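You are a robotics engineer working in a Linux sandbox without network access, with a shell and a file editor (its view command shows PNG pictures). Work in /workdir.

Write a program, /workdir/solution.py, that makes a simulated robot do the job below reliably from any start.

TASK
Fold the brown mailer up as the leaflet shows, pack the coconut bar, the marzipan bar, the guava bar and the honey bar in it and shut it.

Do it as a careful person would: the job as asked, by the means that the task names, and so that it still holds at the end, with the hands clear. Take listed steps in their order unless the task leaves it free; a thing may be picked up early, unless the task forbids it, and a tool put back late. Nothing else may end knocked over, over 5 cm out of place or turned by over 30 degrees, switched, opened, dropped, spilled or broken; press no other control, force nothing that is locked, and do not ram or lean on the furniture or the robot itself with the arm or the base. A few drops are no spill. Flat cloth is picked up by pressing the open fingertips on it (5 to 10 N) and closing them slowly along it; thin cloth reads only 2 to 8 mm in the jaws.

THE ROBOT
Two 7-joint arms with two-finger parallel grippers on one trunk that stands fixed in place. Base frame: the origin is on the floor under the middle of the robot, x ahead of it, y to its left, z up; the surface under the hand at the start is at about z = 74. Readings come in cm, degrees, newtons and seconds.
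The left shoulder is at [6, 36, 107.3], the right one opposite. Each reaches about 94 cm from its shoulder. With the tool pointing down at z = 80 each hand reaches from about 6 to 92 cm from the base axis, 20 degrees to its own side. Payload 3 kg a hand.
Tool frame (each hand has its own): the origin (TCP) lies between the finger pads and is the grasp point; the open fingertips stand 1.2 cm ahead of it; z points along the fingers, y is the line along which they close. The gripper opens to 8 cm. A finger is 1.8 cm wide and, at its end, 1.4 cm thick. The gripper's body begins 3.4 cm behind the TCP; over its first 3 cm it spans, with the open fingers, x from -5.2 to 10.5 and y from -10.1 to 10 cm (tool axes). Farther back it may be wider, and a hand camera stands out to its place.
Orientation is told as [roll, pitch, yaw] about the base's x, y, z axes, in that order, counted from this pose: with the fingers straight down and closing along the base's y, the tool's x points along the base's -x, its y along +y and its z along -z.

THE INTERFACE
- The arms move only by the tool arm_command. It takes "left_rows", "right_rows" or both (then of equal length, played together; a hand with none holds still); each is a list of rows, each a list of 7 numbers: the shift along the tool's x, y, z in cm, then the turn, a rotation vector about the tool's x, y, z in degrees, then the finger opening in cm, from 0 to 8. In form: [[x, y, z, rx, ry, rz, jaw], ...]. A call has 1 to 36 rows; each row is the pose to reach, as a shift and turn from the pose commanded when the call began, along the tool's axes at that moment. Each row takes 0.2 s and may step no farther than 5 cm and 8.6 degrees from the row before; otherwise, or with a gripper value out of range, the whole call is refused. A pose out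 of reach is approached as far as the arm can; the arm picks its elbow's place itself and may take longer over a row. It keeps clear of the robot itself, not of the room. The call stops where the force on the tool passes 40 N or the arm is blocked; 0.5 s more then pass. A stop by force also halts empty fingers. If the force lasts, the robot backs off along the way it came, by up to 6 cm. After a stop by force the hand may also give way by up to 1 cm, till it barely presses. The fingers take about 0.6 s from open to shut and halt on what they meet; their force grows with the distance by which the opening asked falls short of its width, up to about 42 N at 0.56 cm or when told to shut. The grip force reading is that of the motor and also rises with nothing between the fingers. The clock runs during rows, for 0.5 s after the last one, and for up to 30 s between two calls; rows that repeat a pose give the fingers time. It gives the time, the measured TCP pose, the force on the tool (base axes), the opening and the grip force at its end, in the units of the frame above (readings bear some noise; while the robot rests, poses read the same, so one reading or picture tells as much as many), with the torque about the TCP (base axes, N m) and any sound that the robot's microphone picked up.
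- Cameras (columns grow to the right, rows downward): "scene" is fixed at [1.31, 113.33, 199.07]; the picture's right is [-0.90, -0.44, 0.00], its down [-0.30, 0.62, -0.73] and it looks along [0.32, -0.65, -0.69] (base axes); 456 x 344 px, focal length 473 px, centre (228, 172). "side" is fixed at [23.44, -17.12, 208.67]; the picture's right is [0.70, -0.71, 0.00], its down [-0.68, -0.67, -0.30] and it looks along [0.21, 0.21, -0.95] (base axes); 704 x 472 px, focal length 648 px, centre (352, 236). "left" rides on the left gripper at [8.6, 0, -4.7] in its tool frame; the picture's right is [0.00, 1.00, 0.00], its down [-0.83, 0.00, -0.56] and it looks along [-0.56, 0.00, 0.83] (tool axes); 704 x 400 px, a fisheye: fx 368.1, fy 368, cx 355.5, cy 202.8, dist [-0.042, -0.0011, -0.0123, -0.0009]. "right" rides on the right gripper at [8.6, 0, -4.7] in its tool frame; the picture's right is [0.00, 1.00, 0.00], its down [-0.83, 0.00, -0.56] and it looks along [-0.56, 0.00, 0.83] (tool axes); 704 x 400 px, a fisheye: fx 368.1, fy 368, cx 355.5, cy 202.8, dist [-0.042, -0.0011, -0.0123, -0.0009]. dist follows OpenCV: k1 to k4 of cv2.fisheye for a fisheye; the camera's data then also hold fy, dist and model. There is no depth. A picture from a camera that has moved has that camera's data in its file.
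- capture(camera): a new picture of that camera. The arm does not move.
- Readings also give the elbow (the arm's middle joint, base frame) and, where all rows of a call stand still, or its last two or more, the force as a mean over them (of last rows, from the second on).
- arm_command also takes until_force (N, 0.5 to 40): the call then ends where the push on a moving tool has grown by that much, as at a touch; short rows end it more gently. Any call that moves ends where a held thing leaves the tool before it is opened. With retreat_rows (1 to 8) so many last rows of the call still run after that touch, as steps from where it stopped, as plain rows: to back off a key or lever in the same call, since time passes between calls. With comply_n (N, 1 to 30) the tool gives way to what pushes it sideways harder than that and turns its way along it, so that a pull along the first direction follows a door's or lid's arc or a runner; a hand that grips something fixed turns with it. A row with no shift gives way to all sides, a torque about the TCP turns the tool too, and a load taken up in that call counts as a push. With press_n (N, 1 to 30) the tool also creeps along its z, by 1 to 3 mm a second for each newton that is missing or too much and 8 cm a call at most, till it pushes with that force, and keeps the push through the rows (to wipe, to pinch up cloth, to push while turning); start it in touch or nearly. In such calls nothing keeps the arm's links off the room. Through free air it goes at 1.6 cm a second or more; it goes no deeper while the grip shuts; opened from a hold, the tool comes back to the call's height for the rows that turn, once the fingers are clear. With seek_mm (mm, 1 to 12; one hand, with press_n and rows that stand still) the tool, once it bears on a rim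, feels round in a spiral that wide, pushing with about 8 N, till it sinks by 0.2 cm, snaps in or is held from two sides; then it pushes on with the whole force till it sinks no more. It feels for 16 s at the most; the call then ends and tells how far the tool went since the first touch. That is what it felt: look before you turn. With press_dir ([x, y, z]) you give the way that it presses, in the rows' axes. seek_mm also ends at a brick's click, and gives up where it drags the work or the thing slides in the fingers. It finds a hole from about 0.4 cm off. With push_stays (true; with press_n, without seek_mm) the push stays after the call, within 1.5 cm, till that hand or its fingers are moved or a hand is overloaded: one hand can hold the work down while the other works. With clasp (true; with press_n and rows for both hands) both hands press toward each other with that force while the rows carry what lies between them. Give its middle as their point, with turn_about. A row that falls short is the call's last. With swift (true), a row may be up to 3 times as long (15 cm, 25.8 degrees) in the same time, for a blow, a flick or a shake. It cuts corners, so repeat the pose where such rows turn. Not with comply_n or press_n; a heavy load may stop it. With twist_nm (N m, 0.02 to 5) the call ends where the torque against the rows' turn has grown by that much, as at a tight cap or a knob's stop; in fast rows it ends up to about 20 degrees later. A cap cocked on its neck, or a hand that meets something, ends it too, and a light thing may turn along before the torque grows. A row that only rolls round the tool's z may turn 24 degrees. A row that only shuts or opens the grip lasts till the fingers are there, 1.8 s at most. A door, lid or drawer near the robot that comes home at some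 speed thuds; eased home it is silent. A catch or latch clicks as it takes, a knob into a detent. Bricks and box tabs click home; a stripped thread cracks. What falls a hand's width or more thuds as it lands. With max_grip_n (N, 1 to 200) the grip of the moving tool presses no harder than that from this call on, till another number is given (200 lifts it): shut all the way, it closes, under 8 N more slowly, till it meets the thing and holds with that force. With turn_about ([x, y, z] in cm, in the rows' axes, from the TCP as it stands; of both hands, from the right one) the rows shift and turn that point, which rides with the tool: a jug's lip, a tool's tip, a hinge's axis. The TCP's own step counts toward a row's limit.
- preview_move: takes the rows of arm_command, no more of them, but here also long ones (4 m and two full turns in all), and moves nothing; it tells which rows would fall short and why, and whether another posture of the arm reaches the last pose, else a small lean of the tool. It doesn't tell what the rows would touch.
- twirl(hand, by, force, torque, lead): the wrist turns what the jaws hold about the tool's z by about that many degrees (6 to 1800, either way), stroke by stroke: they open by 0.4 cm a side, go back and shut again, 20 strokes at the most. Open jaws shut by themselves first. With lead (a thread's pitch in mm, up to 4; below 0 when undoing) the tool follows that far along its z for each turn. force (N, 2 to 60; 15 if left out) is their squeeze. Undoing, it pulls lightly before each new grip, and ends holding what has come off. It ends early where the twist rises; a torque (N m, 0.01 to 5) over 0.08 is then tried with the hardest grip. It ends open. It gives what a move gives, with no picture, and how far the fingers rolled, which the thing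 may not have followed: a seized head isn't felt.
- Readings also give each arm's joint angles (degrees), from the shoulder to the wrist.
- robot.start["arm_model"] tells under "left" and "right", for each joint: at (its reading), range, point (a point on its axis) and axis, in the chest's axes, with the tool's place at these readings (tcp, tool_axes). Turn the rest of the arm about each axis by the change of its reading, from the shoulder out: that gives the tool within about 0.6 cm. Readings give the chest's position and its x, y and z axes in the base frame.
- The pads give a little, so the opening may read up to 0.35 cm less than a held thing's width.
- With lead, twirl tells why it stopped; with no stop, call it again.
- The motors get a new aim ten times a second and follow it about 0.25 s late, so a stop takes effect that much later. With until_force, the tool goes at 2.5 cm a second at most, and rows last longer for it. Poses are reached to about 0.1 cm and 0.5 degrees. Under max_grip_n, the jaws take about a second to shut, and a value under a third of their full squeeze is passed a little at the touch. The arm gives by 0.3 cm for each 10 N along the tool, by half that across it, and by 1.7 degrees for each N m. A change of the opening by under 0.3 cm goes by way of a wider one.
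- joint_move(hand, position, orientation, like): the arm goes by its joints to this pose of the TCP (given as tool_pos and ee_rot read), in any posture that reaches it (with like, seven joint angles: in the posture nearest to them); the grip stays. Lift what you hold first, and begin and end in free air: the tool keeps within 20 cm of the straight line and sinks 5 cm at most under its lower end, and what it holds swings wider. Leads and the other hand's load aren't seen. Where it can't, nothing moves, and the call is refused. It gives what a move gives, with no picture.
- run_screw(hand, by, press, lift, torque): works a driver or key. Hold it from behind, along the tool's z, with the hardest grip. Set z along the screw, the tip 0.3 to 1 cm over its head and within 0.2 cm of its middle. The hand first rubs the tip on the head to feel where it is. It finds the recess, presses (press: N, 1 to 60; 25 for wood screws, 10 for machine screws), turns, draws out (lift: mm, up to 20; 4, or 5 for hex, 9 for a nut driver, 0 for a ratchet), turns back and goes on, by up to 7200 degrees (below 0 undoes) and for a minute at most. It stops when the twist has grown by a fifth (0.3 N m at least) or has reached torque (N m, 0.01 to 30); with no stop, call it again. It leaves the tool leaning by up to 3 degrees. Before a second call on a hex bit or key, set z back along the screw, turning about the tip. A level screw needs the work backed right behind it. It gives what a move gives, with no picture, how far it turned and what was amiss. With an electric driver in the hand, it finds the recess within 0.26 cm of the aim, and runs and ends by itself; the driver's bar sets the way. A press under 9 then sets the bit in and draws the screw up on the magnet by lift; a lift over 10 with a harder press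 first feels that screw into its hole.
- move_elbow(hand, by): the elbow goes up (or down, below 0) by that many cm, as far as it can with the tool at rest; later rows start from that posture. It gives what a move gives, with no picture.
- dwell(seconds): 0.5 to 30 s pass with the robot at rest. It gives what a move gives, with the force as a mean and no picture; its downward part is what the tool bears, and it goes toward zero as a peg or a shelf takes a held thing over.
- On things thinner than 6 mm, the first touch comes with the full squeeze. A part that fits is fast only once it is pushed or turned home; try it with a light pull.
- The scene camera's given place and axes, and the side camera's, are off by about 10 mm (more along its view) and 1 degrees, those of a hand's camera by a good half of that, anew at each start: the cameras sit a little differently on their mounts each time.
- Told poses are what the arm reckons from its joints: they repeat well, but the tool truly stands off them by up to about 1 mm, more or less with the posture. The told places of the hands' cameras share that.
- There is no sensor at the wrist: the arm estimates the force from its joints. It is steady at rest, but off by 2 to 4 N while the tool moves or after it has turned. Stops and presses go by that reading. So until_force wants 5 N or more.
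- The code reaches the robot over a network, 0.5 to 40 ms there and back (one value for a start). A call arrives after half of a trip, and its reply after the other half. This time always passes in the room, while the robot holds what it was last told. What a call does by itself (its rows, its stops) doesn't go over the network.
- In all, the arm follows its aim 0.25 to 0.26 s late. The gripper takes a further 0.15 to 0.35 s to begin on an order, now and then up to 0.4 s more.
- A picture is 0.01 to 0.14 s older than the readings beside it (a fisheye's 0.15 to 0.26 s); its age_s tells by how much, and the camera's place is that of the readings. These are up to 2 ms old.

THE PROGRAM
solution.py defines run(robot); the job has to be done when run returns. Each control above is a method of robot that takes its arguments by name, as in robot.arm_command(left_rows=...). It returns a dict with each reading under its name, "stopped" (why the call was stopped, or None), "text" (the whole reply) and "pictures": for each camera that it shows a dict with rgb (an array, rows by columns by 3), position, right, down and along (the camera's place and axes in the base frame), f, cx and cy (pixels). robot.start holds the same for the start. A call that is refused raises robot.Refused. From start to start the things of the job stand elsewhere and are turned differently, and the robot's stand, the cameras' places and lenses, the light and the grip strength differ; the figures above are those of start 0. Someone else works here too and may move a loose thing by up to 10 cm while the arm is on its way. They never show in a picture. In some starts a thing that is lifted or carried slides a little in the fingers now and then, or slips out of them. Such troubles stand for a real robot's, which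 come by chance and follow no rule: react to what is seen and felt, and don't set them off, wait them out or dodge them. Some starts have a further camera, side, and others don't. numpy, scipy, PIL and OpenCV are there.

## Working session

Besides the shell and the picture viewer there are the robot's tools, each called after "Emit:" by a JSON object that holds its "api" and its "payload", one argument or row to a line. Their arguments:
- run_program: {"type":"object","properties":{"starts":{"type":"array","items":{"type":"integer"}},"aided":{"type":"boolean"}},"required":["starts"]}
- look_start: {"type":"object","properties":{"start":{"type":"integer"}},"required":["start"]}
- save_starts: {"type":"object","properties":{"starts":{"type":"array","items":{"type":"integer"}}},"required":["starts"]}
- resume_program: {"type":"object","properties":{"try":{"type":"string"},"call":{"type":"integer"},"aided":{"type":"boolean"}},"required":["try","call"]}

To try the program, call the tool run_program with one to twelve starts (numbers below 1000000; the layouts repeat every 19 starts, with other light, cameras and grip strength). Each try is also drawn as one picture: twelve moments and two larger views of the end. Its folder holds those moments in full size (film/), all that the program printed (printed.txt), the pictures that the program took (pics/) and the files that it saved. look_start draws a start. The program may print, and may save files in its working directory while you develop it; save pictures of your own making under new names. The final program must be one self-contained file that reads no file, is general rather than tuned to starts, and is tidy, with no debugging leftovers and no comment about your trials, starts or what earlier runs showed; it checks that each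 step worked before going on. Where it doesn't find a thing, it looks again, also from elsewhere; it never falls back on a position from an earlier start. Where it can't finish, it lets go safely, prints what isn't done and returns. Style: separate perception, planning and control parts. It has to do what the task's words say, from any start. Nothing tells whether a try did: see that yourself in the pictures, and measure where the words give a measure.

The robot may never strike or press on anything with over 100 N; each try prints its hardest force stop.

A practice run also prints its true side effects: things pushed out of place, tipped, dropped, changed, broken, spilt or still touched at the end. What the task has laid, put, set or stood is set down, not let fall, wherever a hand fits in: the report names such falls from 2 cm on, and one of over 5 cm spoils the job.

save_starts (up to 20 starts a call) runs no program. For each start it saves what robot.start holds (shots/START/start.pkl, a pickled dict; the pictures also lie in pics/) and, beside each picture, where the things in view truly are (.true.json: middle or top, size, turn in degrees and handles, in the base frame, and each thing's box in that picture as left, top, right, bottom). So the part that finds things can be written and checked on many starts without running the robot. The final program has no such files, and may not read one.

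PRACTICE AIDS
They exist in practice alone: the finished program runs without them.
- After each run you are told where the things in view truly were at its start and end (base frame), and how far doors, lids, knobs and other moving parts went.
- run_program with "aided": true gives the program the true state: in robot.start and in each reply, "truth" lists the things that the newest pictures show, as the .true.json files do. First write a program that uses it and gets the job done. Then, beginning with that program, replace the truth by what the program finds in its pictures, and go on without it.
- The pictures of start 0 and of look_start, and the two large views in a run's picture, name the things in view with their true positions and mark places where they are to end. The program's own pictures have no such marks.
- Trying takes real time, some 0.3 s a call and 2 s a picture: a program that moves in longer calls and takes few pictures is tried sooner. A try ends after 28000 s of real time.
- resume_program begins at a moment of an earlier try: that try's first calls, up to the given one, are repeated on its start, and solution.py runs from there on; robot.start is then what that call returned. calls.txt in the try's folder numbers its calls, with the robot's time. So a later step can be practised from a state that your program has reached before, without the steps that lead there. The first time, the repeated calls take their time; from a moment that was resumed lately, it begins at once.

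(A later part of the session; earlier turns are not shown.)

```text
truly, parts that move: brown mailer right inner wall turns from 90 (shut) to 0 (open) degrees: 0 at the start, 0 to 111.8 on the way, 87.4 at the end; brown mailer right back ear turns from 90 (shut) to 0 (open) degrees: 0 at the start, -1.4 to 156.1 on the way, 89.4 at the end; brown mailer right wall top turns from 90 (shut) to 0 (open) degrees: -0 at the start, -0 to 98.7 on the way, 91.7 at the end; brown mailer right lid wing turns from 90 (shut) to 0 (open) degrees: 0 at the start, 0 to 172 on the way, 93.4 at the end; brown mailer right outer wall turns from 90 (shut) to 0 (open) degrees: -0 at the start, -0 to 90.1 on the way, 89.4 at the end; brown mailer right front ear turns from 90 (shut) to 0 (open) degrees: -0 at the start, -0 to 164 on the way, 89.4 at the end; brown mailer back wall turns from 90 (shut) to 0 (open) degrees: -0 at the start, -0.2 to 90.3 on the way, 88.9 at the end; brown mailer lid turns from 90 (shut) to 0 (open) degrees: -0 at the start, -0.5 to 93.7 on the way, 93.7 at the end
Done: the four bars are in the shut mailer.

start 1029: the program ran to its end; ended at 756 s after 401 calls; force stops 0; side effects: none; picture: runs/076_start1029/film.png
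truly, at the start (base frame, cm): brown mailer middle [57.6, -8.7, 74.1], turned -105.0 degrees; coconut bar middle [52.0, 15.3, 74.8], turned -114.0 degrees; brown mailer inside top [58.0, -8.8, 74.3], turned -105.0 degrees; marzipan bar middle [60.6, 18.6, 74.8], turned -159.0 degrees; guava bar middle [61.3, -35.2, 74.8], turned -36.0 degrees; honey bar middle [74.5, -35.2, 74.8], turned 25.0 degrees; brown mailer right inner wall middle [52.8, -25.8, 74.1], turned to 0.0 degrees (shut 90.0, open 0.0); brown mailer left inner wall middle [62.3, 8.5, 74.1], turned to 0.0 degrees (shut 90.0, open 0.0); brown mailer left front ear middle [53.5, 4.6, 74.1], turned to -0.0 degrees (shut 90.0, open 0.0); brown mailer right wall top middle [53.6, -23.2, 74.1], turned to 0.0 degrees (shut 90.0, open 0.0); brown mailer left wall top middle [61.6, 5.9, 74.1], turned to 0.0 degrees (shut 90.0, open 0.0); brown mailer left outer wall middle [60.9, 3.2, 74.1], turned to -0.0 degrees (shut 90.0, open 0.0); brown mailer right outer wall middle [54.3, -20.5, 74.1], turned to -0.0 degrees (shut 90.0, open 0.0); brown mailer right front ear middle [47.3, -18.0, 74.1], turned to -0.0 degrees (shut 90.0, open 0.0); brown mailer left back ear middle [67.9, 0.6, 74.1], turned to 0.0 degrees (shut 90.0, open 0.0); brown mailer right back ear middle [61.7, -21.9, 74.1], turned to 0.0 degrees (shut 90.0, open 0.0)
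truly, at the end (base frame, cm): brown mailer middle [54.2, 0.4, 74.1], turned -90.0 degrees; coconut bar middle [53.3, 6.0, 75.1], turned 0.0 degrees; brown mailer inside top [54.6, 0.4, 74.3], turned -90.0 degrees; marzipan bar middle [53.5, 2.2, 75.1], turned 179.0 degrees; guava bar middle [53.4, -5.3, 75.1], turned 0.0 degrees; honey bar middle [53.3, -1.5, 75.1], turned 0.0 degrees; brown mailer right wall top middle [54.1, -9.1, 79.1], turned to 89.6 degrees (shut 90.0, open 0.0); brown mailer left wall top middle [54.2, 10.0, 79.1], turned to 89.8 degrees (shut 90.0, open 0.0); brown mailer right front ear middle [50.9, -9.1, 76.7], turned to 89.4 degrees (shut 90.0, open 0.0); brown mailer left front ear middle [51.0, 10.0, 76.7], turned to 89.4 degrees (shut 90.0, open 0.0); brown mailer right outer wall middle [54.1, -9.4, 76.6], turned to 89.4 degrees (shut 90.0, open 0.0); brown mailer left outer wall middle [54.2, 10.3, 76.6], turned to 89.4 degrees (shut 90.0, open 0.0); brown mailer right lid wing middle [54.3, -8.2, 77.1], turned to 92.5 degrees (shut 90.0, open 0.0); brown mailer right inner wall middle [54.1, -8.7, 76.7], turned to 89.6 degrees (shut 90.0, open 0.0); brown mailer left lid wing middle [54.4, 9.0, 77.1], turned to 92.8 degrees (shut 90.0, open 0.0); brown mailer left inner wall middle [54.2, 9.6, 76.7], turned to 89.3 degrees (shut 90.0, open 0.0)
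truly, parts that move: brown mailer right inner wall turns from 90 (shut) to 0 (open) degrees: 0 at the start, -0.1 to 109 on the way, 89.6 at the end; brown mailer left inner wall turns from 90 (shut) to 0 (open) degrees: 0 at the start, 0 to 108.5 on the way, 89.3 at the end; brown mailer left front ear turns from 90 (shut) to 0 (open) degrees: -0 at the start, -0 to 164.6 on the way, 89.4 at the end; brown mailer right wall top turns from 90 (shut) to 0 (open) degrees: 0 at the start, 0 to 98.6 on the way, 89.6 at the end; brown mailer left wall top turns from 90 (shut) to 0 (open) degrees: 0 at the start, -0.4 to 97.3 on the way, 89.8 at the end; brown mailer left outer wall turns from 90 (shut) to 0 (open) degrees: -0 at the start, -0 to 89.9 on the way, 89.4 at the end; brown mailer right outer wall turns from 90 (shut) to 0 (open) degrees: -0 at the start, -0 to 90.4 on the way, 89.4 at the end; brown mailer right front ear turns from 90 (shut) to 0 (open) degrees: -0 at the start, -0 to 164.9 on the way, 89.4 at the end
The guava bar slipped from the fingers.
Could not pack the guava bar: the bar is not in the box
The honey bar slipped from the fingers.
Could not pack the honey bar: the bar is not in the box
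Done: the four bars are in the shut mailer.

start 1030: the program ran to its end; ended at 777 s after 431 calls; force stops 6, the hardest at 40 N; side effects: none; picture: runs/076_start1030/film.png
truly, at the start (base frame, cm): brown mailer middle [49.1, 5.4, 74.1], turned 109.0 degrees; coconut bar middle [46.3, 37.9, 74.8], turned -159.0 degrees; brown mailer inside top [48.7, 5.3, 74.3], turned 109.0 degrees; marzipan bar middle [56.1, 35.6, 74.8], turned -8.0 degrees; guava bar middle [61.3, -23.9, 74.8], turned 163.0 degrees; honey bar middle [41.5, -31.4, 74.8], turned -162.0 degrees; brown mailer left inner wall middle [55.0, -11.3, 74.1], turned to -0.0 degrees (shut 90.0, open 0.0); brown mailer left wall top middle [54.1, -8.8, 74.1], turned to -0.0 degrees (shut 90.0, open 0.0); brown mailer right front ear middle [52.3, 19.0, 74.1], turned to -0.0 degrees (shut 90.0, open 0.0); brown mailer left outer wall middle [53.2, -6.2, 74.1], turned to -0.0 degrees (shut 90.0, open 0.0); brown mailer left front ear middle [60.0, -3.1, 74.1], turned to -0.0 degrees (shut 90.0, open 0.0); brown mailer right inner wall middle [43.2, 22.2, 74.1], turned to 0.0 degrees (shut 90.0, open 0.0); brown mailer left back ear middle [45.9, -8.1, 74.1], turned to 0.0 degrees (shut 90.0, open 0.0); brown mailer right wall top middle [44.1, 19.7, 74.1], turned to 0.0 degrees (shut 90.0, open 0.0); brown mailer right outer wall middle [45.0, 17.1, 74.1], turned to -0.0 degrees (shut 90.0, open 0.0); brown mailer front wall middle [56.3, 8.0, 74.1], turned to 0.0 degrees (shut 90.0, open 0.0)
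truly, at the end (base frame, cm): brown mailer middle [46.5, 0.1, 74.1], turned -89.0 degrees; coconut bar middle [45.4, 5.6, 75.1], turned -180.0 degrees; brown mailer inside top [46.9, 0.1, 74.3], turned -89.0 degrees; marzipan bar middle [45.6, 1.8, 75.1], turned 1.0 degrees; guava bar middle [45.6, -5.7, 75.1], turned 180.0 degrees; honey bar middle [45.5, -1.9, 75.1], turned -179.0 degrees; brown mailer right wall top middle [46.7, -9.4, 79.1], turned to 89.7 degrees (shut 90.0, open 0.0); brown mailer left wall top middle [46.3, 9.6, 79.1], turned to 89.6 degrees (shut 90.0, open 0.0); brown mailer left front ear middle [43.1, 9.5, 76.7], turned to 89.4 degrees (shut 90.0, open 0.0); brown mailer right front ear middle [43.5, -9.5, 76.7], turned to 89.4 degrees (shut 90.0, open 0.0); brown mailer right outer wall middle [46.7, -9.8, 76.6], turned to 89.4 degrees (shut 90.0, open 0.0); brown mailer left outer wall middle [46.3, 9.9, 76.6], turned to 89.4 degrees (shut 90.0, open 0.0); brown mailer right lid wing middle [46.8, -8.5, 77.1], turned to 93.9 degrees (shut 90.0, open 0.0); brown mailer left lid wing middle [46.5, 8.7, 77.1], turned to 93.7 degrees (shut 90.0, open 0.0); brown mailer right inner wall middle [46.7, -9.1, 76.7], turned to 89.4 degrees (shut 90.0, open 0.0); brown mailer left inner wall middle [46.3, 9.2, 76.7], turned to 89.6 degrees (shut 90.0, open 0.0)
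truly, parts that move: brown mailer left inner wall turns from 90 (shut) to 0 (open) degrees: -0 at the start, -0 to 100.9 on the way, 89.6 at the end; brown mailer left wall top turns from 90 (shut) to 0 (open) degrees: -0 at the start, -0.5 to 97.3 on the way, 89.6 at the end; brown mailer right front ear turns from 90 (shut) to 0 (open) degrees: -0 at the start, -0 to 162.1 on the way, 89.4 at the end; brown mailer left outer wall turns from 90 (shut) to 0 (open) degrees: -0 at the start, -0 to 90.5 on the way, 89.4 at the end; brown mailer left front ear turns from 90 (shut) to 0 (open) degrees: -0 at the start, -0 to 163.5 on the way, 89.4 at the end; brown mailer right inner wall turns from 90 (shut) to 0 (open) degrees: 0 at the start, 0 to 109.3 on the way, 89.4 at the end; brown mailer left back ear turns from 90 (shut) to 0 (open) degrees: 0 at the start, -3 to 153.2 on the way, 89.4 at the end; brown mailer right wall top turns from 90 (shut) to 0 (open) degrees: 0 at the start, 0 to 98 on the way, 89.7 at the end
Done: the four bars are in the shut mailer.

start 1031: the program ran to its end; ended at 712 s after 376 calls; force stops 0; side effects: none; picture: runs/076_start1031/film.png
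truly, at the start (base frame, cm): brown mailer middle [65.9, 6.4, 74.1], turned -174.0 degrees; coconut bar middle [56.0, 33.3, 74.8], turned 46.0 degrees; brown mailer inside top [66.0, 6.0, 74.3], turned -174.0 degrees; marzipan bar middle [64.3, 23.5, 74.8], turned 21.0 degrees; guava bar middle [52.6, -34.8, 74.8], turned 80.0 degrees; honey bar middle [61.7, -39.2, 74.8], turned -24.0 degrees; brown mailer right front ear middle [53.5, 12.7, 74.1], turned to -0.0 degrees (shut 90.0, open 0.0); brown mailer front wall middle [65.2, 13.9, 74.1], turned to 0.0 degrees (shut 90.0, open 0.0); brown mailer right lid wing middle [57.0, -9.7, 74.1], turned to 0.0 degrees (shut 90.0, open 0.0); brown mailer right outer wall middle [53.7, 5.2, 74.1], turned to -0.0 degrees (shut 90.0, open 0.0); brown mailer tuck flap middle [68.1, -15.6, 74.1], turned to -0.0 degrees (shut 90.0, open 0.0); brown mailer right wall top middle [50.9, 4.9, 74.1], turned to 0.0 degrees (shut 90.0, open 0.0); brown mailer right inner wall middle [48.2, 4.7, 74.1], turned to 0.0 degrees (shut 90.0, open 0.0); brown mailer lid middle [67.4, -8.6, 74.1], turned to -0.0 degrees (shut 90.0, open 0.0); brown mailer right back ear middle [55.0, -2.2, 74.1], turned to 0.0 degrees (shut 90.0, open 0.0); brown mailer left front ear middle [76.8, 15.0, 74.1], turned to -0.0 degrees (shut 90.0, open 0.0)
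truly, at the end (base frame, cm): brown mailer middle [49.1, -0.2, 74.1], turned -89.0 degrees; brown mailer inside top [49.5, -0.2, 74.3], turned -89.0 degrees; guava bar middle [48.4, -6.3, 75.1], turned 1.0 degrees; honey bar middle [48.3, -2.4, 75.1], turned 2.0 degrees; brown mailer left wall top middle [48.9, 9.3, 79.1], turned to 87.3 degrees (shut 90.0, open 0.0); brown mailer right wall top middle [49.4, -9.7, 79.0], turned to 91.2 degrees (shut 90.0, open 0.0); brown mailer left front ear middle [45.7, 9.2, 76.7], turned to 89.4 degrees (shut 90.0, open 0.0); brown mailer right front ear middle [46.2, -9.8, 76.7], turned to 89.4 degrees (shut 90.0, open 0.0); brown mailer left outer wall middle [48.9, 9.7, 76.6], turned to 89.4 degrees (shut 90.0, open 0.0); brown mailer right outer wall middle [49.4, -10.1, 76.6], turned to 89.4 degrees (shut 90.0, open 0.0); brown mailer left inner wall middle [48.9, 8.9, 76.7], turned to 91.9 degrees (shut 90.0, open 0.0); brown mailer left lid wing middle [49.2, 8.4, 77.1], turned to 94.0 degrees (shut 90.0, open 0.0); brown mailer right lid wing middle [49.6, -8.8, 77.1], turned to 92.9 degrees (shut 90.0, open 0.0); brown mailer right inner wall middle [49.4, -9.3, 76.7], turned to 87.9 degrees (shut 90.0, open 0.0); brown mailer left back ear middle [51.9, 9.4, 76.5], turned to 89.4 degrees (shut 90.0, open 0.0); brown mailer right back ear middle [52.4, -9.6, 76.5], turned to 89.4 degrees (shut 90.0, open 0.0)
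truly, parts that move: brown mailer right front ear turns from 90 (shut) to 0 (open) degrees: -0 at the start, -0 to 164 on the way, 89.4 at the end; brown mailer front wall turns from 90 (shut) to 0 (open) degrees: 0 at the start, 0 to 99.8 on the way, 83.8 at the end; brown mailer right lid wing turns from 90 (shut) to 0 (open) degrees: 0 at the start, 0 to 172 on the way, 92.9 at the end; brown mailer right outer wall turns from 90 (shut) to 0 (open) degrees: -0 at the start, -0 to 90.1 on the way, 89.4 at the end; brown mailer tuck flap turns from 90 (shut) to 0 (open) degrees: -0 at the start, -0 to 93.6 on the way, 85.1 at the end; brown mailer right wall top turns from 90 (shut) to 0 (open) degrees: 0 at the start, 0 to 99 on the way, 91.2 at the end; brown mailer right inner wall turns from 90 (shut) to 0 (open) degrees: 0 at the start, 0 to 100.7 on the way, 87.9 at the end; brown mailer lid turns from 90 (shut) to 0 (open) degrees: -0 at the start, -0.7 to 93.9 on the way, 93.8 at the end
Done: the four bars are in the shut mailer.

start 1032: the program ran to its end; ended at 665 s after 345 calls; force stops 0; side effects: none; picture: runs/076_start1032/film.png
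truly, at the start (base frame, cm): brown mailer middle [45.6, -0.2, 74.1], turned -73.0 degrees; coconut bar middle [50.8, 27.6, 74.8], turned -127.0 degrees; brown mailer inside top [45.9, -0.1, 74.3], turned -73.0 degrees; marzipan bar middle [60.8, 32.0, 74.8], turned -99.0 degrees; guava bar middle [42.4, -32.3, 74.8], turned -128.0 degrees; honey bar middle [69.5, -11.4, 74.8], turned -112.0 degrees; brown mailer right inner wall middle [50.6, -17.3, 74.1], turned to 0.0 degrees (shut 90.0, open 0.0); brown mailer right wall top middle [49.9, -14.7, 74.1], turned to 0.0 degrees (shut 90.0, open 0.0); brown mailer right outer wall middle [49.1, -12.0, 74.1], turned to -0.0 degrees (shut 90.0, open 0.0); brown mailer right back ear middle [56.0, -9.3, 74.1], turned to 0.0 degrees (shut 90.0, open 0.0); brown mailer right front ear middle [41.7, -13.6, 74.1], turned to -0.0 degrees (shut 90.0, open 0.0); brown mailer right lid wing middle [63.1, -5.9, 74.1], turned to 0.0 degrees (shut 90.0, open 0.0); brown mailer left lid wing middle [57.1, 14.1, 74.1], turned to 0.0 degrees (shut 90.0, open 0.0); brown mailer left back ear middle [49.4, 13.1, 74.1], turned to 0.0 degrees (shut 90.0, open 0.0); brown mailer back wall middle [52.9, 1.9, 74.1], turned to -0.0 degrees (shut 90.0, open 0.0); brown mailer left inner wall middle [40.5, 16.8, 74.1], turned to 0.0 degrees (shut 90.0, open 0.0)
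truly, at the end (base frame, cm): brown mailer middle [44.9, 0.2, 74.1], turned -89.0 degrees; coconut bar middle [43.9, 5.8, 75.1], turned 1.0 degrees; brown mailer inside top [45.3, 0.2, 74.3], turned -89.0 degrees; marzipan bar middle [43.9, 2.0, 75.1], turned 2.0 degrees; guava bar middle [44.2, -5.6, 75.1], turned -177.0 degrees; honey bar middle [44.1, -1.7, 75.1], turned -180.0 degrees; brown mailer right wall top middle [45.1, -9.3, 79.0], turned to 91.6 degrees (shut 90.0, open 0.0); brown mailer left wall top middle [44.7, 9.7, 79.1], turned to 90.2 degrees (shut 90.0, open 0.0); brown mailer left front ear middle [41.5, 9.7, 76.7], turned to 89.4 degrees (shut 90.0, open 0.0); brown mailer right front ear middle [41.9, -9.4, 76.7], turned to 89.4 degrees (shut 90.0, open 0.0); brown mailer right outer wall middle [45.1, -9.6, 76.6], turned to 89.4 degrees (shut 90.0, open 0.0); brown mailer left outer wall middle [44.7, 10.1, 76.6], turned to 89.4 degrees (shut 90.0, open 0.0); brown mailer left lid wing middle [45.0, 8.8, 77.1], turned to 93.4 degrees (shut 90.0, open 0.0); brown mailer left inner wall middle [44.7, 9.4, 76.7], turned to 89.0 degrees (shut 90.0, open 0.0); brown mailer right inner wall middle [45.1, -8.9, 76.7], turned to 87.6 degrees (shut 90.0, open 0.0); brown mailer right lid wing middle [45.3, -8.2, 77.1], turned to 98.4 degrees (shut 90.0, open 0.0)
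truly, parts that move: brown mailer right inner wall turns from 90 (shut) to 0 (open) degrees: 0 at the start, 0 to 109 on the way, 87.6 at the end; brown mailer right wall top turns from 90 (shut) to 0 (open) degrees: 0 at the start, 0 to 97.9 on the way, 91.6 at the end; brown mailer right outer wall turns from 90 (shut) to 0 (open) degrees: -0 at the start, -0 to 90.5 on the way, 89.4 at the end; brown mailer right back ear turns from 90 (shut) to 0 (open) degrees: 0 at the start, -1.3 to 156.5 on the way, 89.4 at the end; brown mailer right front ear turns from 90 (shut) to 0 (open) degrees: -0 at the start, -0 to 164 on the way, 89.4 at the end; brown mailer right lid wing turns from 90 (shut) to 0 (open) degrees: 0 at the start, 0 to 167.2 on the way, 98.4 at the end; brown mailer left lid wing turns from 90 (shut) to 0 (open) degrees: 0 at the start, 0 to 172 on the way, 93.4 at the end; brown mailer left back ear turns from 90 (shut) to 0 (open) degrees: 0 at the start, -3 to 154.7 on the way, 89.4 at the end
Done: the four bars are in the shut mailer.

start 1033: the program ran to its end; ended at 729 s after 383 calls; force stops 0; side effects: none; picture: runs/076_start1033/film.png
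truly, at the start (base frame, cm): brown mailer middle [66.9, 3.1, 74.1], turned 146.0 degrees; coconut bar middle [60.8, 23.6, 74.8], turned -45.0 degrees; brown mailer inside top [66.6, 2.8, 74.3], turned 146.0 degrees; marzipan bar middle [49.0, 26.3, 74.8], turned 176.0 degrees; guava bar middle [55.6, -30.9, 74.8], turned -156.0 degrees; honey bar middle [68.8, -31.0, 74.8], turned -139.0 degrees; brown mailer right front ear middle [61.4, 15.9, 74.1], turned to -0.0 degrees (shut 90.0, open 0.0); brown mailer right inner wall middle [52.2, 13.2, 74.1], turned to 0.0 degrees (shut 90.0, open 0.0); brown mailer right wall top middle [54.4, 11.6, 74.1], turned to 0.0 degrees (shut 90.0, open 0.0); brown mailer right outer wall middle [56.7, 10.1, 74.1], turned to -0.0 degrees (shut 90.0, open 0.0); brown mailer tuck flap middle [54.4, -15.1, 74.1], turned to -0.0 degrees (shut 90.0, open 0.0); brown mailer right back ear middle [53.0, 3.6, 74.1], turned to 0.0 degrees (shut 90.0, open 0.0); brown mailer front wall middle [71.1, 9.4, 74.1], turned to 0.0 degrees (shut 90.0, open 0.0); brown mailer left lid wing middle [66.9, -15.3, 74.1], turned to 0.0 degrees (shut 90.0, open 0.0); brown mailer lid middle [58.4, -9.3, 74.1], turned to -0.0 degrees (shut 90.0, open 0.0); brown mailer right lid wing middle [49.7, -3.5, 74.1], turned to 0.0 degrees (shut 90.0, open 0.0)
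truly, at the end (base frame, cm): brown mailer middle [48.1, -0.1, 74.1], turned -92.0 degrees; coconut bar middle [47.3, 5.6, 75.1], turned -2.0 degrees; brown mailer inside top [48.5, -0.1, 74.3], turned -92.0 degrees; marzipan bar middle [47.1, 1.8, 75.1], turned 179.0 degrees; guava bar middle [46.9, -5.8, 75.1], turned 178.0 degrees; honey bar middle [46.9, -1.9, 75.1], turned 178.0 degrees; brown mailer left wall top middle [48.4, 9.5, 79.1], turned to 90.3 degrees (shut 90.0, open 0.0); brown mailer right wall top middle [47.8, -9.6, 79.0], turned to 90.7 degrees (shut 90.0, open 0.0); brown mailer left front ear middle [45.2, 9.6, 76.7], turned to 89.4 degrees (shut 90.0, open 0.0); brown mailer right front ear middle [44.6, -9.5, 76.7], turned to 89.4 degrees (shut 90.0, open 0.0); brown mailer left outer wall middle [48.4, 9.8, 76.6], turned to 89.4 degrees (shut 90.0, open 0.0); brown mailer right outer wall middle [47.8, -9.9, 76.6], turned to 89.4 degrees (shut 90.0, open 0.0); brown mailer left lid wing middle [48.6, 8.5, 77.1], turned to 93.0 degrees (shut 90.0, open 0.0); brown mailer left inner wall middle [48.4, 9.1, 76.7], turned to 88.8 degrees (shut 90.0, open 0.0); brown mailer right lid wing middle [48.0, -8.6, 77.1], turned to 93.9 degrees (shut 90.0, open 0.0); brown mailer right inner wall middle [47.8, -9.2, 76.7], turned to 88.5 degrees (shut 90.0, open 0.0)
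truly, parts that move: brown mailer right front ear turns from 90 (shut) to 0 (open) degrees: -0 at the start, -0 to 164.6 on the way, 89.4 at the end; brown mailer right inner wall turns from 90 (shut) to 0 (open) degrees: 0 at the start, 0 to 110.6 on the way, 88.5 at the end; brown mailer right wall top turns from 90 (shut) to 0 (open) degrees: 0 at the start, 0 to 98 on the way, 90.7 at the end; brown mailer right outer wall turns from 90 (shut) to 0 (open) degrees: -0 at the start, -0 to 90.4 on the way, 89.4 at the end; brown mailer tuck flap turns from 90 (shut) to 0 (open) degrees: -0 at the start, -0 to 100.3 on the way, 85 at the end; brown mailer right back ear turns from 90 (shut) to 0 (open) degrees: 0 at the start, -1.4 to 153.1 on the way, 89.4 at the end; brown mailer front wall turns from 90 (shut) to 0 (open) degrees: 0 at the start, 0 to 101 on the way, 83.8 at the end; brown mailer left lid wing turns from 90 (shut) to 0 (open) degrees: 0 at the start, 0 to 172 on the way, 93 at the end
Done: the four bars are in the shut mailer.

start 1034: the program ran to its end; ended at 691 s after 361 calls; force stops 0; side effects: none; picture: runs/076_start1034/film.png
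truly, at the start (base frame, cm): brown mailer middle [46.1, -14.5, 74.1], turned -105.0 degrees; coconut bar middle [52.9, 11.8, 74.8], turned 46.0 degrees; brown mailer inside top [46.5, -14.6, 74.3], turned -105.0 degrees; marzipan bar middle [43.4, 19.9, 74.8], turned -6.0 degrees; guava bar middle [61.6, -41.0, 74.8], turned -107.0 degrees; honey bar middle [37.1, -41.1, 74.8], turned -90.0 degrees; brown mailer right inner wall middle [41.4, -31.6, 74.1], turned to 0.0 degrees (shut 90.0, open 0.0); brown mailer right wall top middle [42.1, -29.0, 74.1], turned to 0.0 degrees (shut 90.0, open 0.0); brown mailer right back ear middle [50.2, -27.7, 74.1], turned to 0.0 degrees (shut 90.0, open 0.0); brown mailer right outer wall middle [42.8, -26.3, 74.1], turned to -0.0 degrees (shut 90.0, open 0.0); brown mailer left front ear middle [42.0, -1.2, 74.1], turned to -0.0 degrees (shut 90.0, open 0.0); brown mailer left inner wall middle [50.8, 2.7, 74.1], turned to 0.0 degrees (shut 90.0, open 0.0); brown mailer left wall top middle [50.1, 0.1, 74.1], turned to 0.0 degrees (shut 90.0, open 0.0); brown mailer left outer wall middle [49.3, -2.6, 74.1], turned to -0.0 degrees (shut 90.0, open 0.0); brown mailer right lid wing middle [57.9, -28.6, 74.1], turned to 0.0 degrees (shut 90.0, open 0.0); brown mailer right front ear middle [35.8, -23.8, 74.1], turned to -0.0 degrees (shut 90.0, open 0.0)
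truly, at the end (base frame, cm): brown mailer middle [46.8, 0.8, 74.1], turned -88.0 degrees; brown mailer inside top [47.2, 0.8, 74.3], turned -88.0 degrees; marzipan bar middle [45.7, 2.5, 75.1], turned 2.0 degrees; honey bar middle [45.7, -1.2, 75.1], turned -178.0 degrees; brown mailer right wall top middle [47.1, -8.7, 79.1], turned to 90.0 degrees (shut 90.0, open 0.0); brown mailer left wall top middle [46.5, 10.3, 79.1], turned to 89.7 degrees (shut 90.0, open 0.0); brown mailer right front ear middle [43.9, -8.8, 76.7], turned to 89.4 degrees (shut 90.0, open 0.0); brown mailer left front ear middle [43.3, 10.2, 76.7], turned to 89.4 degrees (shut 90.0, open 0.0); brown mailer right outer wall middle [47.1, -9.1, 76.6], turned to 89.4 degrees (shut 90.0, open 0.0); brown mailer left outer wall middle [46.5, 10.6, 76.6], turned to 89.4 degrees (shut 90.0, open 0.0); brown mailer right inner wall middle [47.1, -8.4, 76.7], turned to 89.1 degrees (shut 90.0, open 0.0); brown mailer right lid wing middle [47.2, -7.7, 77.1], turned to 98.2 degrees (shut 90.0, open 0.0); brown mailer left inner wall middle [46.5, 9.9, 76.7], turned to 89.5 degrees (shut 90.0, open 0.0); brown mailer left lid wing middle [46.7, 9.3, 77.1], turned to 97.3 degrees (shut 90.0, open 0.0); brown mailer left back ear middle [49.4, 10.4, 76.5], turned to 89.4 degrees (shut 90.0, open 0.0); brown mailer lid middle [47.0, 0.8, 78.8], turned to 93.0 degrees (shut 90.0, open 0.0)
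truly, parts that move: brown mailer right inner wall turns from 90 (shut) to 0 (open) degrees: 0 at the start, 0 to 98.7 on the way, 89.1 at the end; brown mailer right wall top turns from 90 (shut) to 0 (open) degrees: 0 at the start, 0 to 98.3 on the way, 90 at the end; brown mailer right back ear turns from 90 (shut) to 0 (open) degrees: 0 at the start, -1.4 to 154 on the way, 89.4 at the end; brown mailer right outer wall turns from 90 (shut) to 0 (open) degrees: -0 at the start, -0 to 89.7 on the way, 89.4 at the end; brown mailer left front ear turns from 90 (shut) to 0 (open) degrees: -0 at the start, -0 to 165.1 on the way, 89.4 at the end; brown mailer left inner wall turns from 90 (shut) to 0 (open) degrees: 0 at the start, 0 to 99 on the way, 89.5 at the end; brown mailer left wall top turns from 90 (shut) to 0 (open) degrees: 0 at the start, -0.6 to 96.1 on the way, 89.7 at the end; brown mailer left outer wall turns from 90 (shut) to 0 (open) degrees: -0 at the start, -0 to 90.5 on the way, 89.4 at the end
Done: the four bars are in the shut mailer.

start 1035: the program ran to its end; ended at 722 s after 386 calls; force stops 1, the hardest at 40 N; side effects: none; picture: runs/076_start1035/film.png
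truly, at the start (base frame, cm): brown mailer middle [43.7, -5.3, 74.1], turned -124.0 degrees; coconut bar middle [40.2, 16.8, 74.8], turned -13.0 degrees; brown mailer inside top [44.0, -5.5, 74.3], turned -124.0 degrees; marzipan bar middle [69.1, 21.7, 74.8], turned 66.0 degrees; guava bar middle [36.6, -29.4, 74.8], turned -3.0 degrees; honey bar middle [67.3, -27.9, 74.8], turned -25.0 degrees; brown mailer left inner wall middle [53.7, 9.4, 74.1], turned to 0.0 degrees (shut 90.0, open 0.0); brown mailer left wall top middle [52.2, 7.2, 74.1], turned to 0.0 degrees (shut 90.0, open 0.0); brown mailer right lid wing middle [50.3, -22.5, 74.1], turned to 0.0 degrees (shut 90.0, open 0.0); brown mailer tuck flap middle [61.9, -17.8, 74.1], turned to -0.0 degrees (shut 90.0, open 0.0); brown mailer left outer wall middle [50.6, 4.9, 74.1], turned to -0.0 degrees (shut 90.0, open 0.0); brown mailer lid middle [56.1, -13.8, 74.1], turned to -0.0 degrees (shut 90.0, open 0.0); brown mailer left back ear middle [56.5, 0.1, 74.1], turned to 0.0 degrees (shut 90.0, open 0.0); brown mailer right back ear middle [43.2, -19.2, 74.1], turned to 0.0 degrees (shut 90.0, open 0.0); brown mailer left front ear middle [44.2, 8.6, 74.1], turned to -0.0 degrees (shut 90.0, open 0.0); brown mailer back wall middle [50.0, -9.6, 74.1], turned to -0.0 degrees (shut 90.0, open 0.0)
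truly, at the end (base frame, cm): brown mailer middle [46.1, -0.1, 74.1], turned -85.0 degrees; coconut bar middle [44.6, 5.4, 75.1], turned 5.0 degrees; brown mailer inside top [46.5, 0.0, 74.3], turned -85.0 degrees; marzipan bar middle [45.1, 1.6, 75.1], turned -175.0 degrees; guava bar middle [45.9, -5.8, 75.1], turned 6.0 degrees; brown mailer left wall top middle [45.3, 9.4, 79.1], turned to 89.2 degrees (shut 90.0, open 0.0); brown mailer right wall top middle [46.9, -9.5, 79.1], turned to 90.2 degrees (shut 90.0, open 0.0); brown mailer left front ear middle [42.1, 9.2, 76.7], turned to 89.4 degrees (shut 90.0, open 0.0); brown mailer right front ear middle [43.7, -9.8, 76.7], turned to 89.4 degrees (shut 90.0, open 0.0); brown mailer left outer wall middle [45.3, 9.8, 76.6], turned to 89.4 degrees (shut 90.0, open 0.0); brown mailer right outer wall middle [46.9, -9.9, 76.6], turned to 89.4 degrees (shut 90.0, open 0.0); brown mailer left inner wall middle [45.3, 9.1, 76.7], turned to 90.0 degrees (shut 90.0, open 0.0); brown mailer left lid wing middle [45.7, 8.5, 77.1], turned to 93.1 degrees (shut 90.0, open 0.0); brown mailer right inner wall middle [46.9, -9.2, 76.7], turned to 88.9 degrees (shut 90.0, open 0.0); brown mailer right lid wing middle [47.1, -8.6, 77.1], turned to 93.0 degrees (shut 90.0, open 0.0); brown mailer right back ear middle [49.9, -9.3, 76.5], turned to 89.4 degrees (shut 90.0, open 0.0)
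truly, parts that move: brown mailer left inner wall turns from 90 (shut) to 0 (open) degrees: 0 at the start, 0 to 109.7 on the way, 90 at the end; brown mailer left wall top turns from 90 (shut) to 0 (open) degrees: 0 at the start, -0.5 to 97.3 on the way, 89.2 at the end; brown mailer right lid wing turns from 90 (shut) to 0 (open) degrees: 0 at the start, 0 to 172 on the way, 93 at the end; brown mailer tuck flap turns from 90 (shut) to 0 (open) degrees: -0 at the start, -0 to 98.2 on the way, 84.5 at the end; brown mailer left outer wall turns from 90 (shut) to 0 (open) degrees: -0 at the start, -0 to 90.5 on the way, 89.4 at the end; brown mailer lid turns from 90 (shut) to 0 (open) degrees: -0 at the start, -0.3 to 94.4 on the way, 94.3 at the end; brown mailer left back ear turns from 90 (shut) to 0 (open) degrees: 0 at the start, -3 to 156.5 on the way, 89.4 at the end; brown mailer right back ear turns from 90 (shut) to 0 (open) degrees: 0 at the start, -1.4 to 154.2 on the way, 89.4 at the end
Done: the four bars are in the shut mailer.
```

```bash
cd /workdir && cp solution.py dev/final_076.py && rm -rf src_076 && cp -r src src_076 && ls runs | tail -12
```

```text
074_start227
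075_start219
076_start1026
076_start1027
076_start1028
076_start1029
076_start1030
076_start1031
076_start1032
076_start1033
076_start1034
076_start1035
```

View /workdir/runs/076_start1027/film.png

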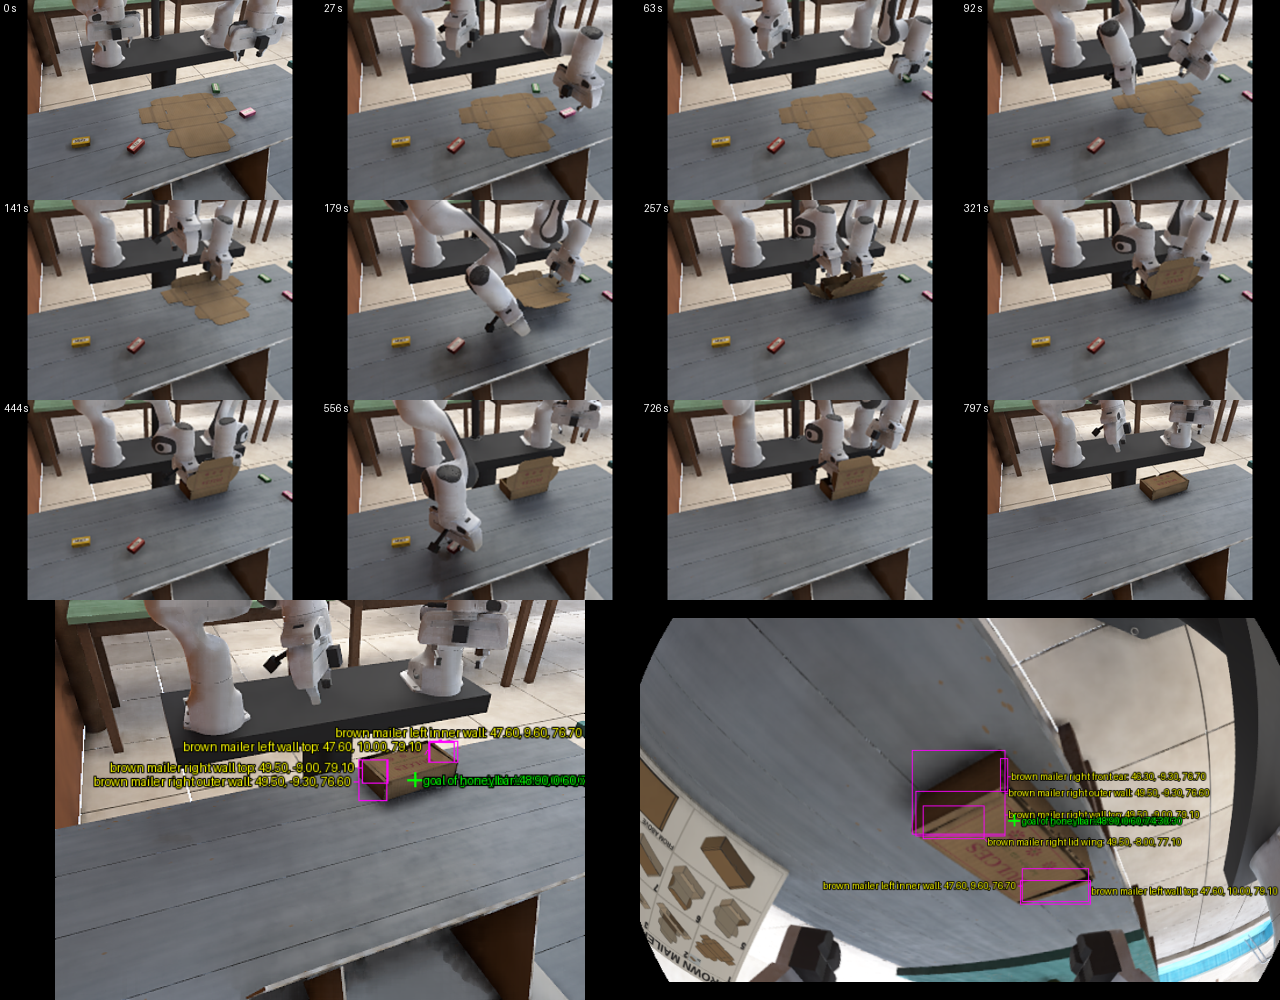

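```bash
cd /workdir && ls runs/076_start1027 runs/076_start1027/film | head -40; for s in runs/076_*; do echo $s; cat $s/printed.txt | grep -v "^truly" | cut -c1-200; done
```

```text
runs/076_start1027:
calls.txt
film
film.png
pics
printed.txt
solution.py

runs/076_start1027/film:
00_0s.png
01_27s.png
02_63s.png
03_92s.png
04_141s.png
05_179s.png
06_257s.png
07_321s.png
08_444s.png
09_556s.png
10_726s.png
11_797s.png
runs/076_start1026
Done: the four bars are in the shut mailer.
runs/076_start1027
The honey bar slipped from the fingers.
Could not pack the honey bar: the bar is not in the box
Could not pack the honey bar: the bar is not between the fingers
Done: the four bars are in the shut mailer.
runs/076_start1028
Done: the four bars are in the shut mailer.
runs/076_start1029
The guava bar slipped from the fingers.
Could not pack the guava bar: the bar is not in the box
The honey bar slipped from the fingers.
Could not pack the honey bar: the bar is not in the box
Done: the four bars are in the shut mailer.
runs/076_start1030
Done: the four bars are in the shut mailer.
runs/076_start1031
Done: the four bars are in the shut mailer.
runs/076_start1032
Done: the four bars are in the shut mailer.
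runs/076_start1033
Done: the four bars are in the shut mailer.
runs/076_start1034
Done: the four bars are in the shut mailer.
runs/076_start1035
Done: the four bars are in the shut mailer.
```

```bash
cd /workdir && cat dev/mont.py | head -20; fs=""; for s in runs/076_*; do fs="$fs $(ls $s/pics/*left.png | tail -1)"; done; python3 dev/mont.py /tmp/end076.png 3 520 $fs; echo $fs
```

```text
#!/usr/bin/env python3
# usage: mont.py out cols width files...   (hand camera pictures are turned by 180 deg)
import sys,cv2,numpy as np,os
out,cols,w=sys.argv[1],int(sys.argv[2]),int(sys.argv[3]); ims=[]
for f in sys.argv[4:]:
    im=cv2.imread(f)
    if f.endswith(('_left.png','_right.png')): im=im[::-1,::-1]
    im=cv2.resize(im,(w,int(im.shape[0]*w/im.shape[1])),interpolation=cv2.INTER_AREA if w<im.shape[1] else cv2.INTER_CUBIC)
    cv2.putText(im,os.path.basename(f)[:-4],(5,16),0,.5,(0,255,255),1); ims.append(im)
h=max(i.shape[0] for i in ims); ims=[np.pad(i,((0,h-i.shape[0]),(0,0),(0,0))) for i in ims]
while len(ims)%cols: ims.append(ims[0]*0)
cv2.imwrite(out,np.vstack([np.hstack(ims[i:i+cols]) for i in range(0,len(ims),cols)]))
runs/076_start1026/pics/434_left.png runs/076_start1027/pics/470_left.png runs/076_start1028/pics/468_left.png runs/076_start1029/pics/449_left.png runs/076_start1030/pics/482_left.png runs/076_start1031/pics/423_left.png runs/076_start1032/pics/390_left.png runs/076_start1033/pics/429_left.png runs/076_start1034/pics/408_left.png runs/076_start1035/pics/435_left.png
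```

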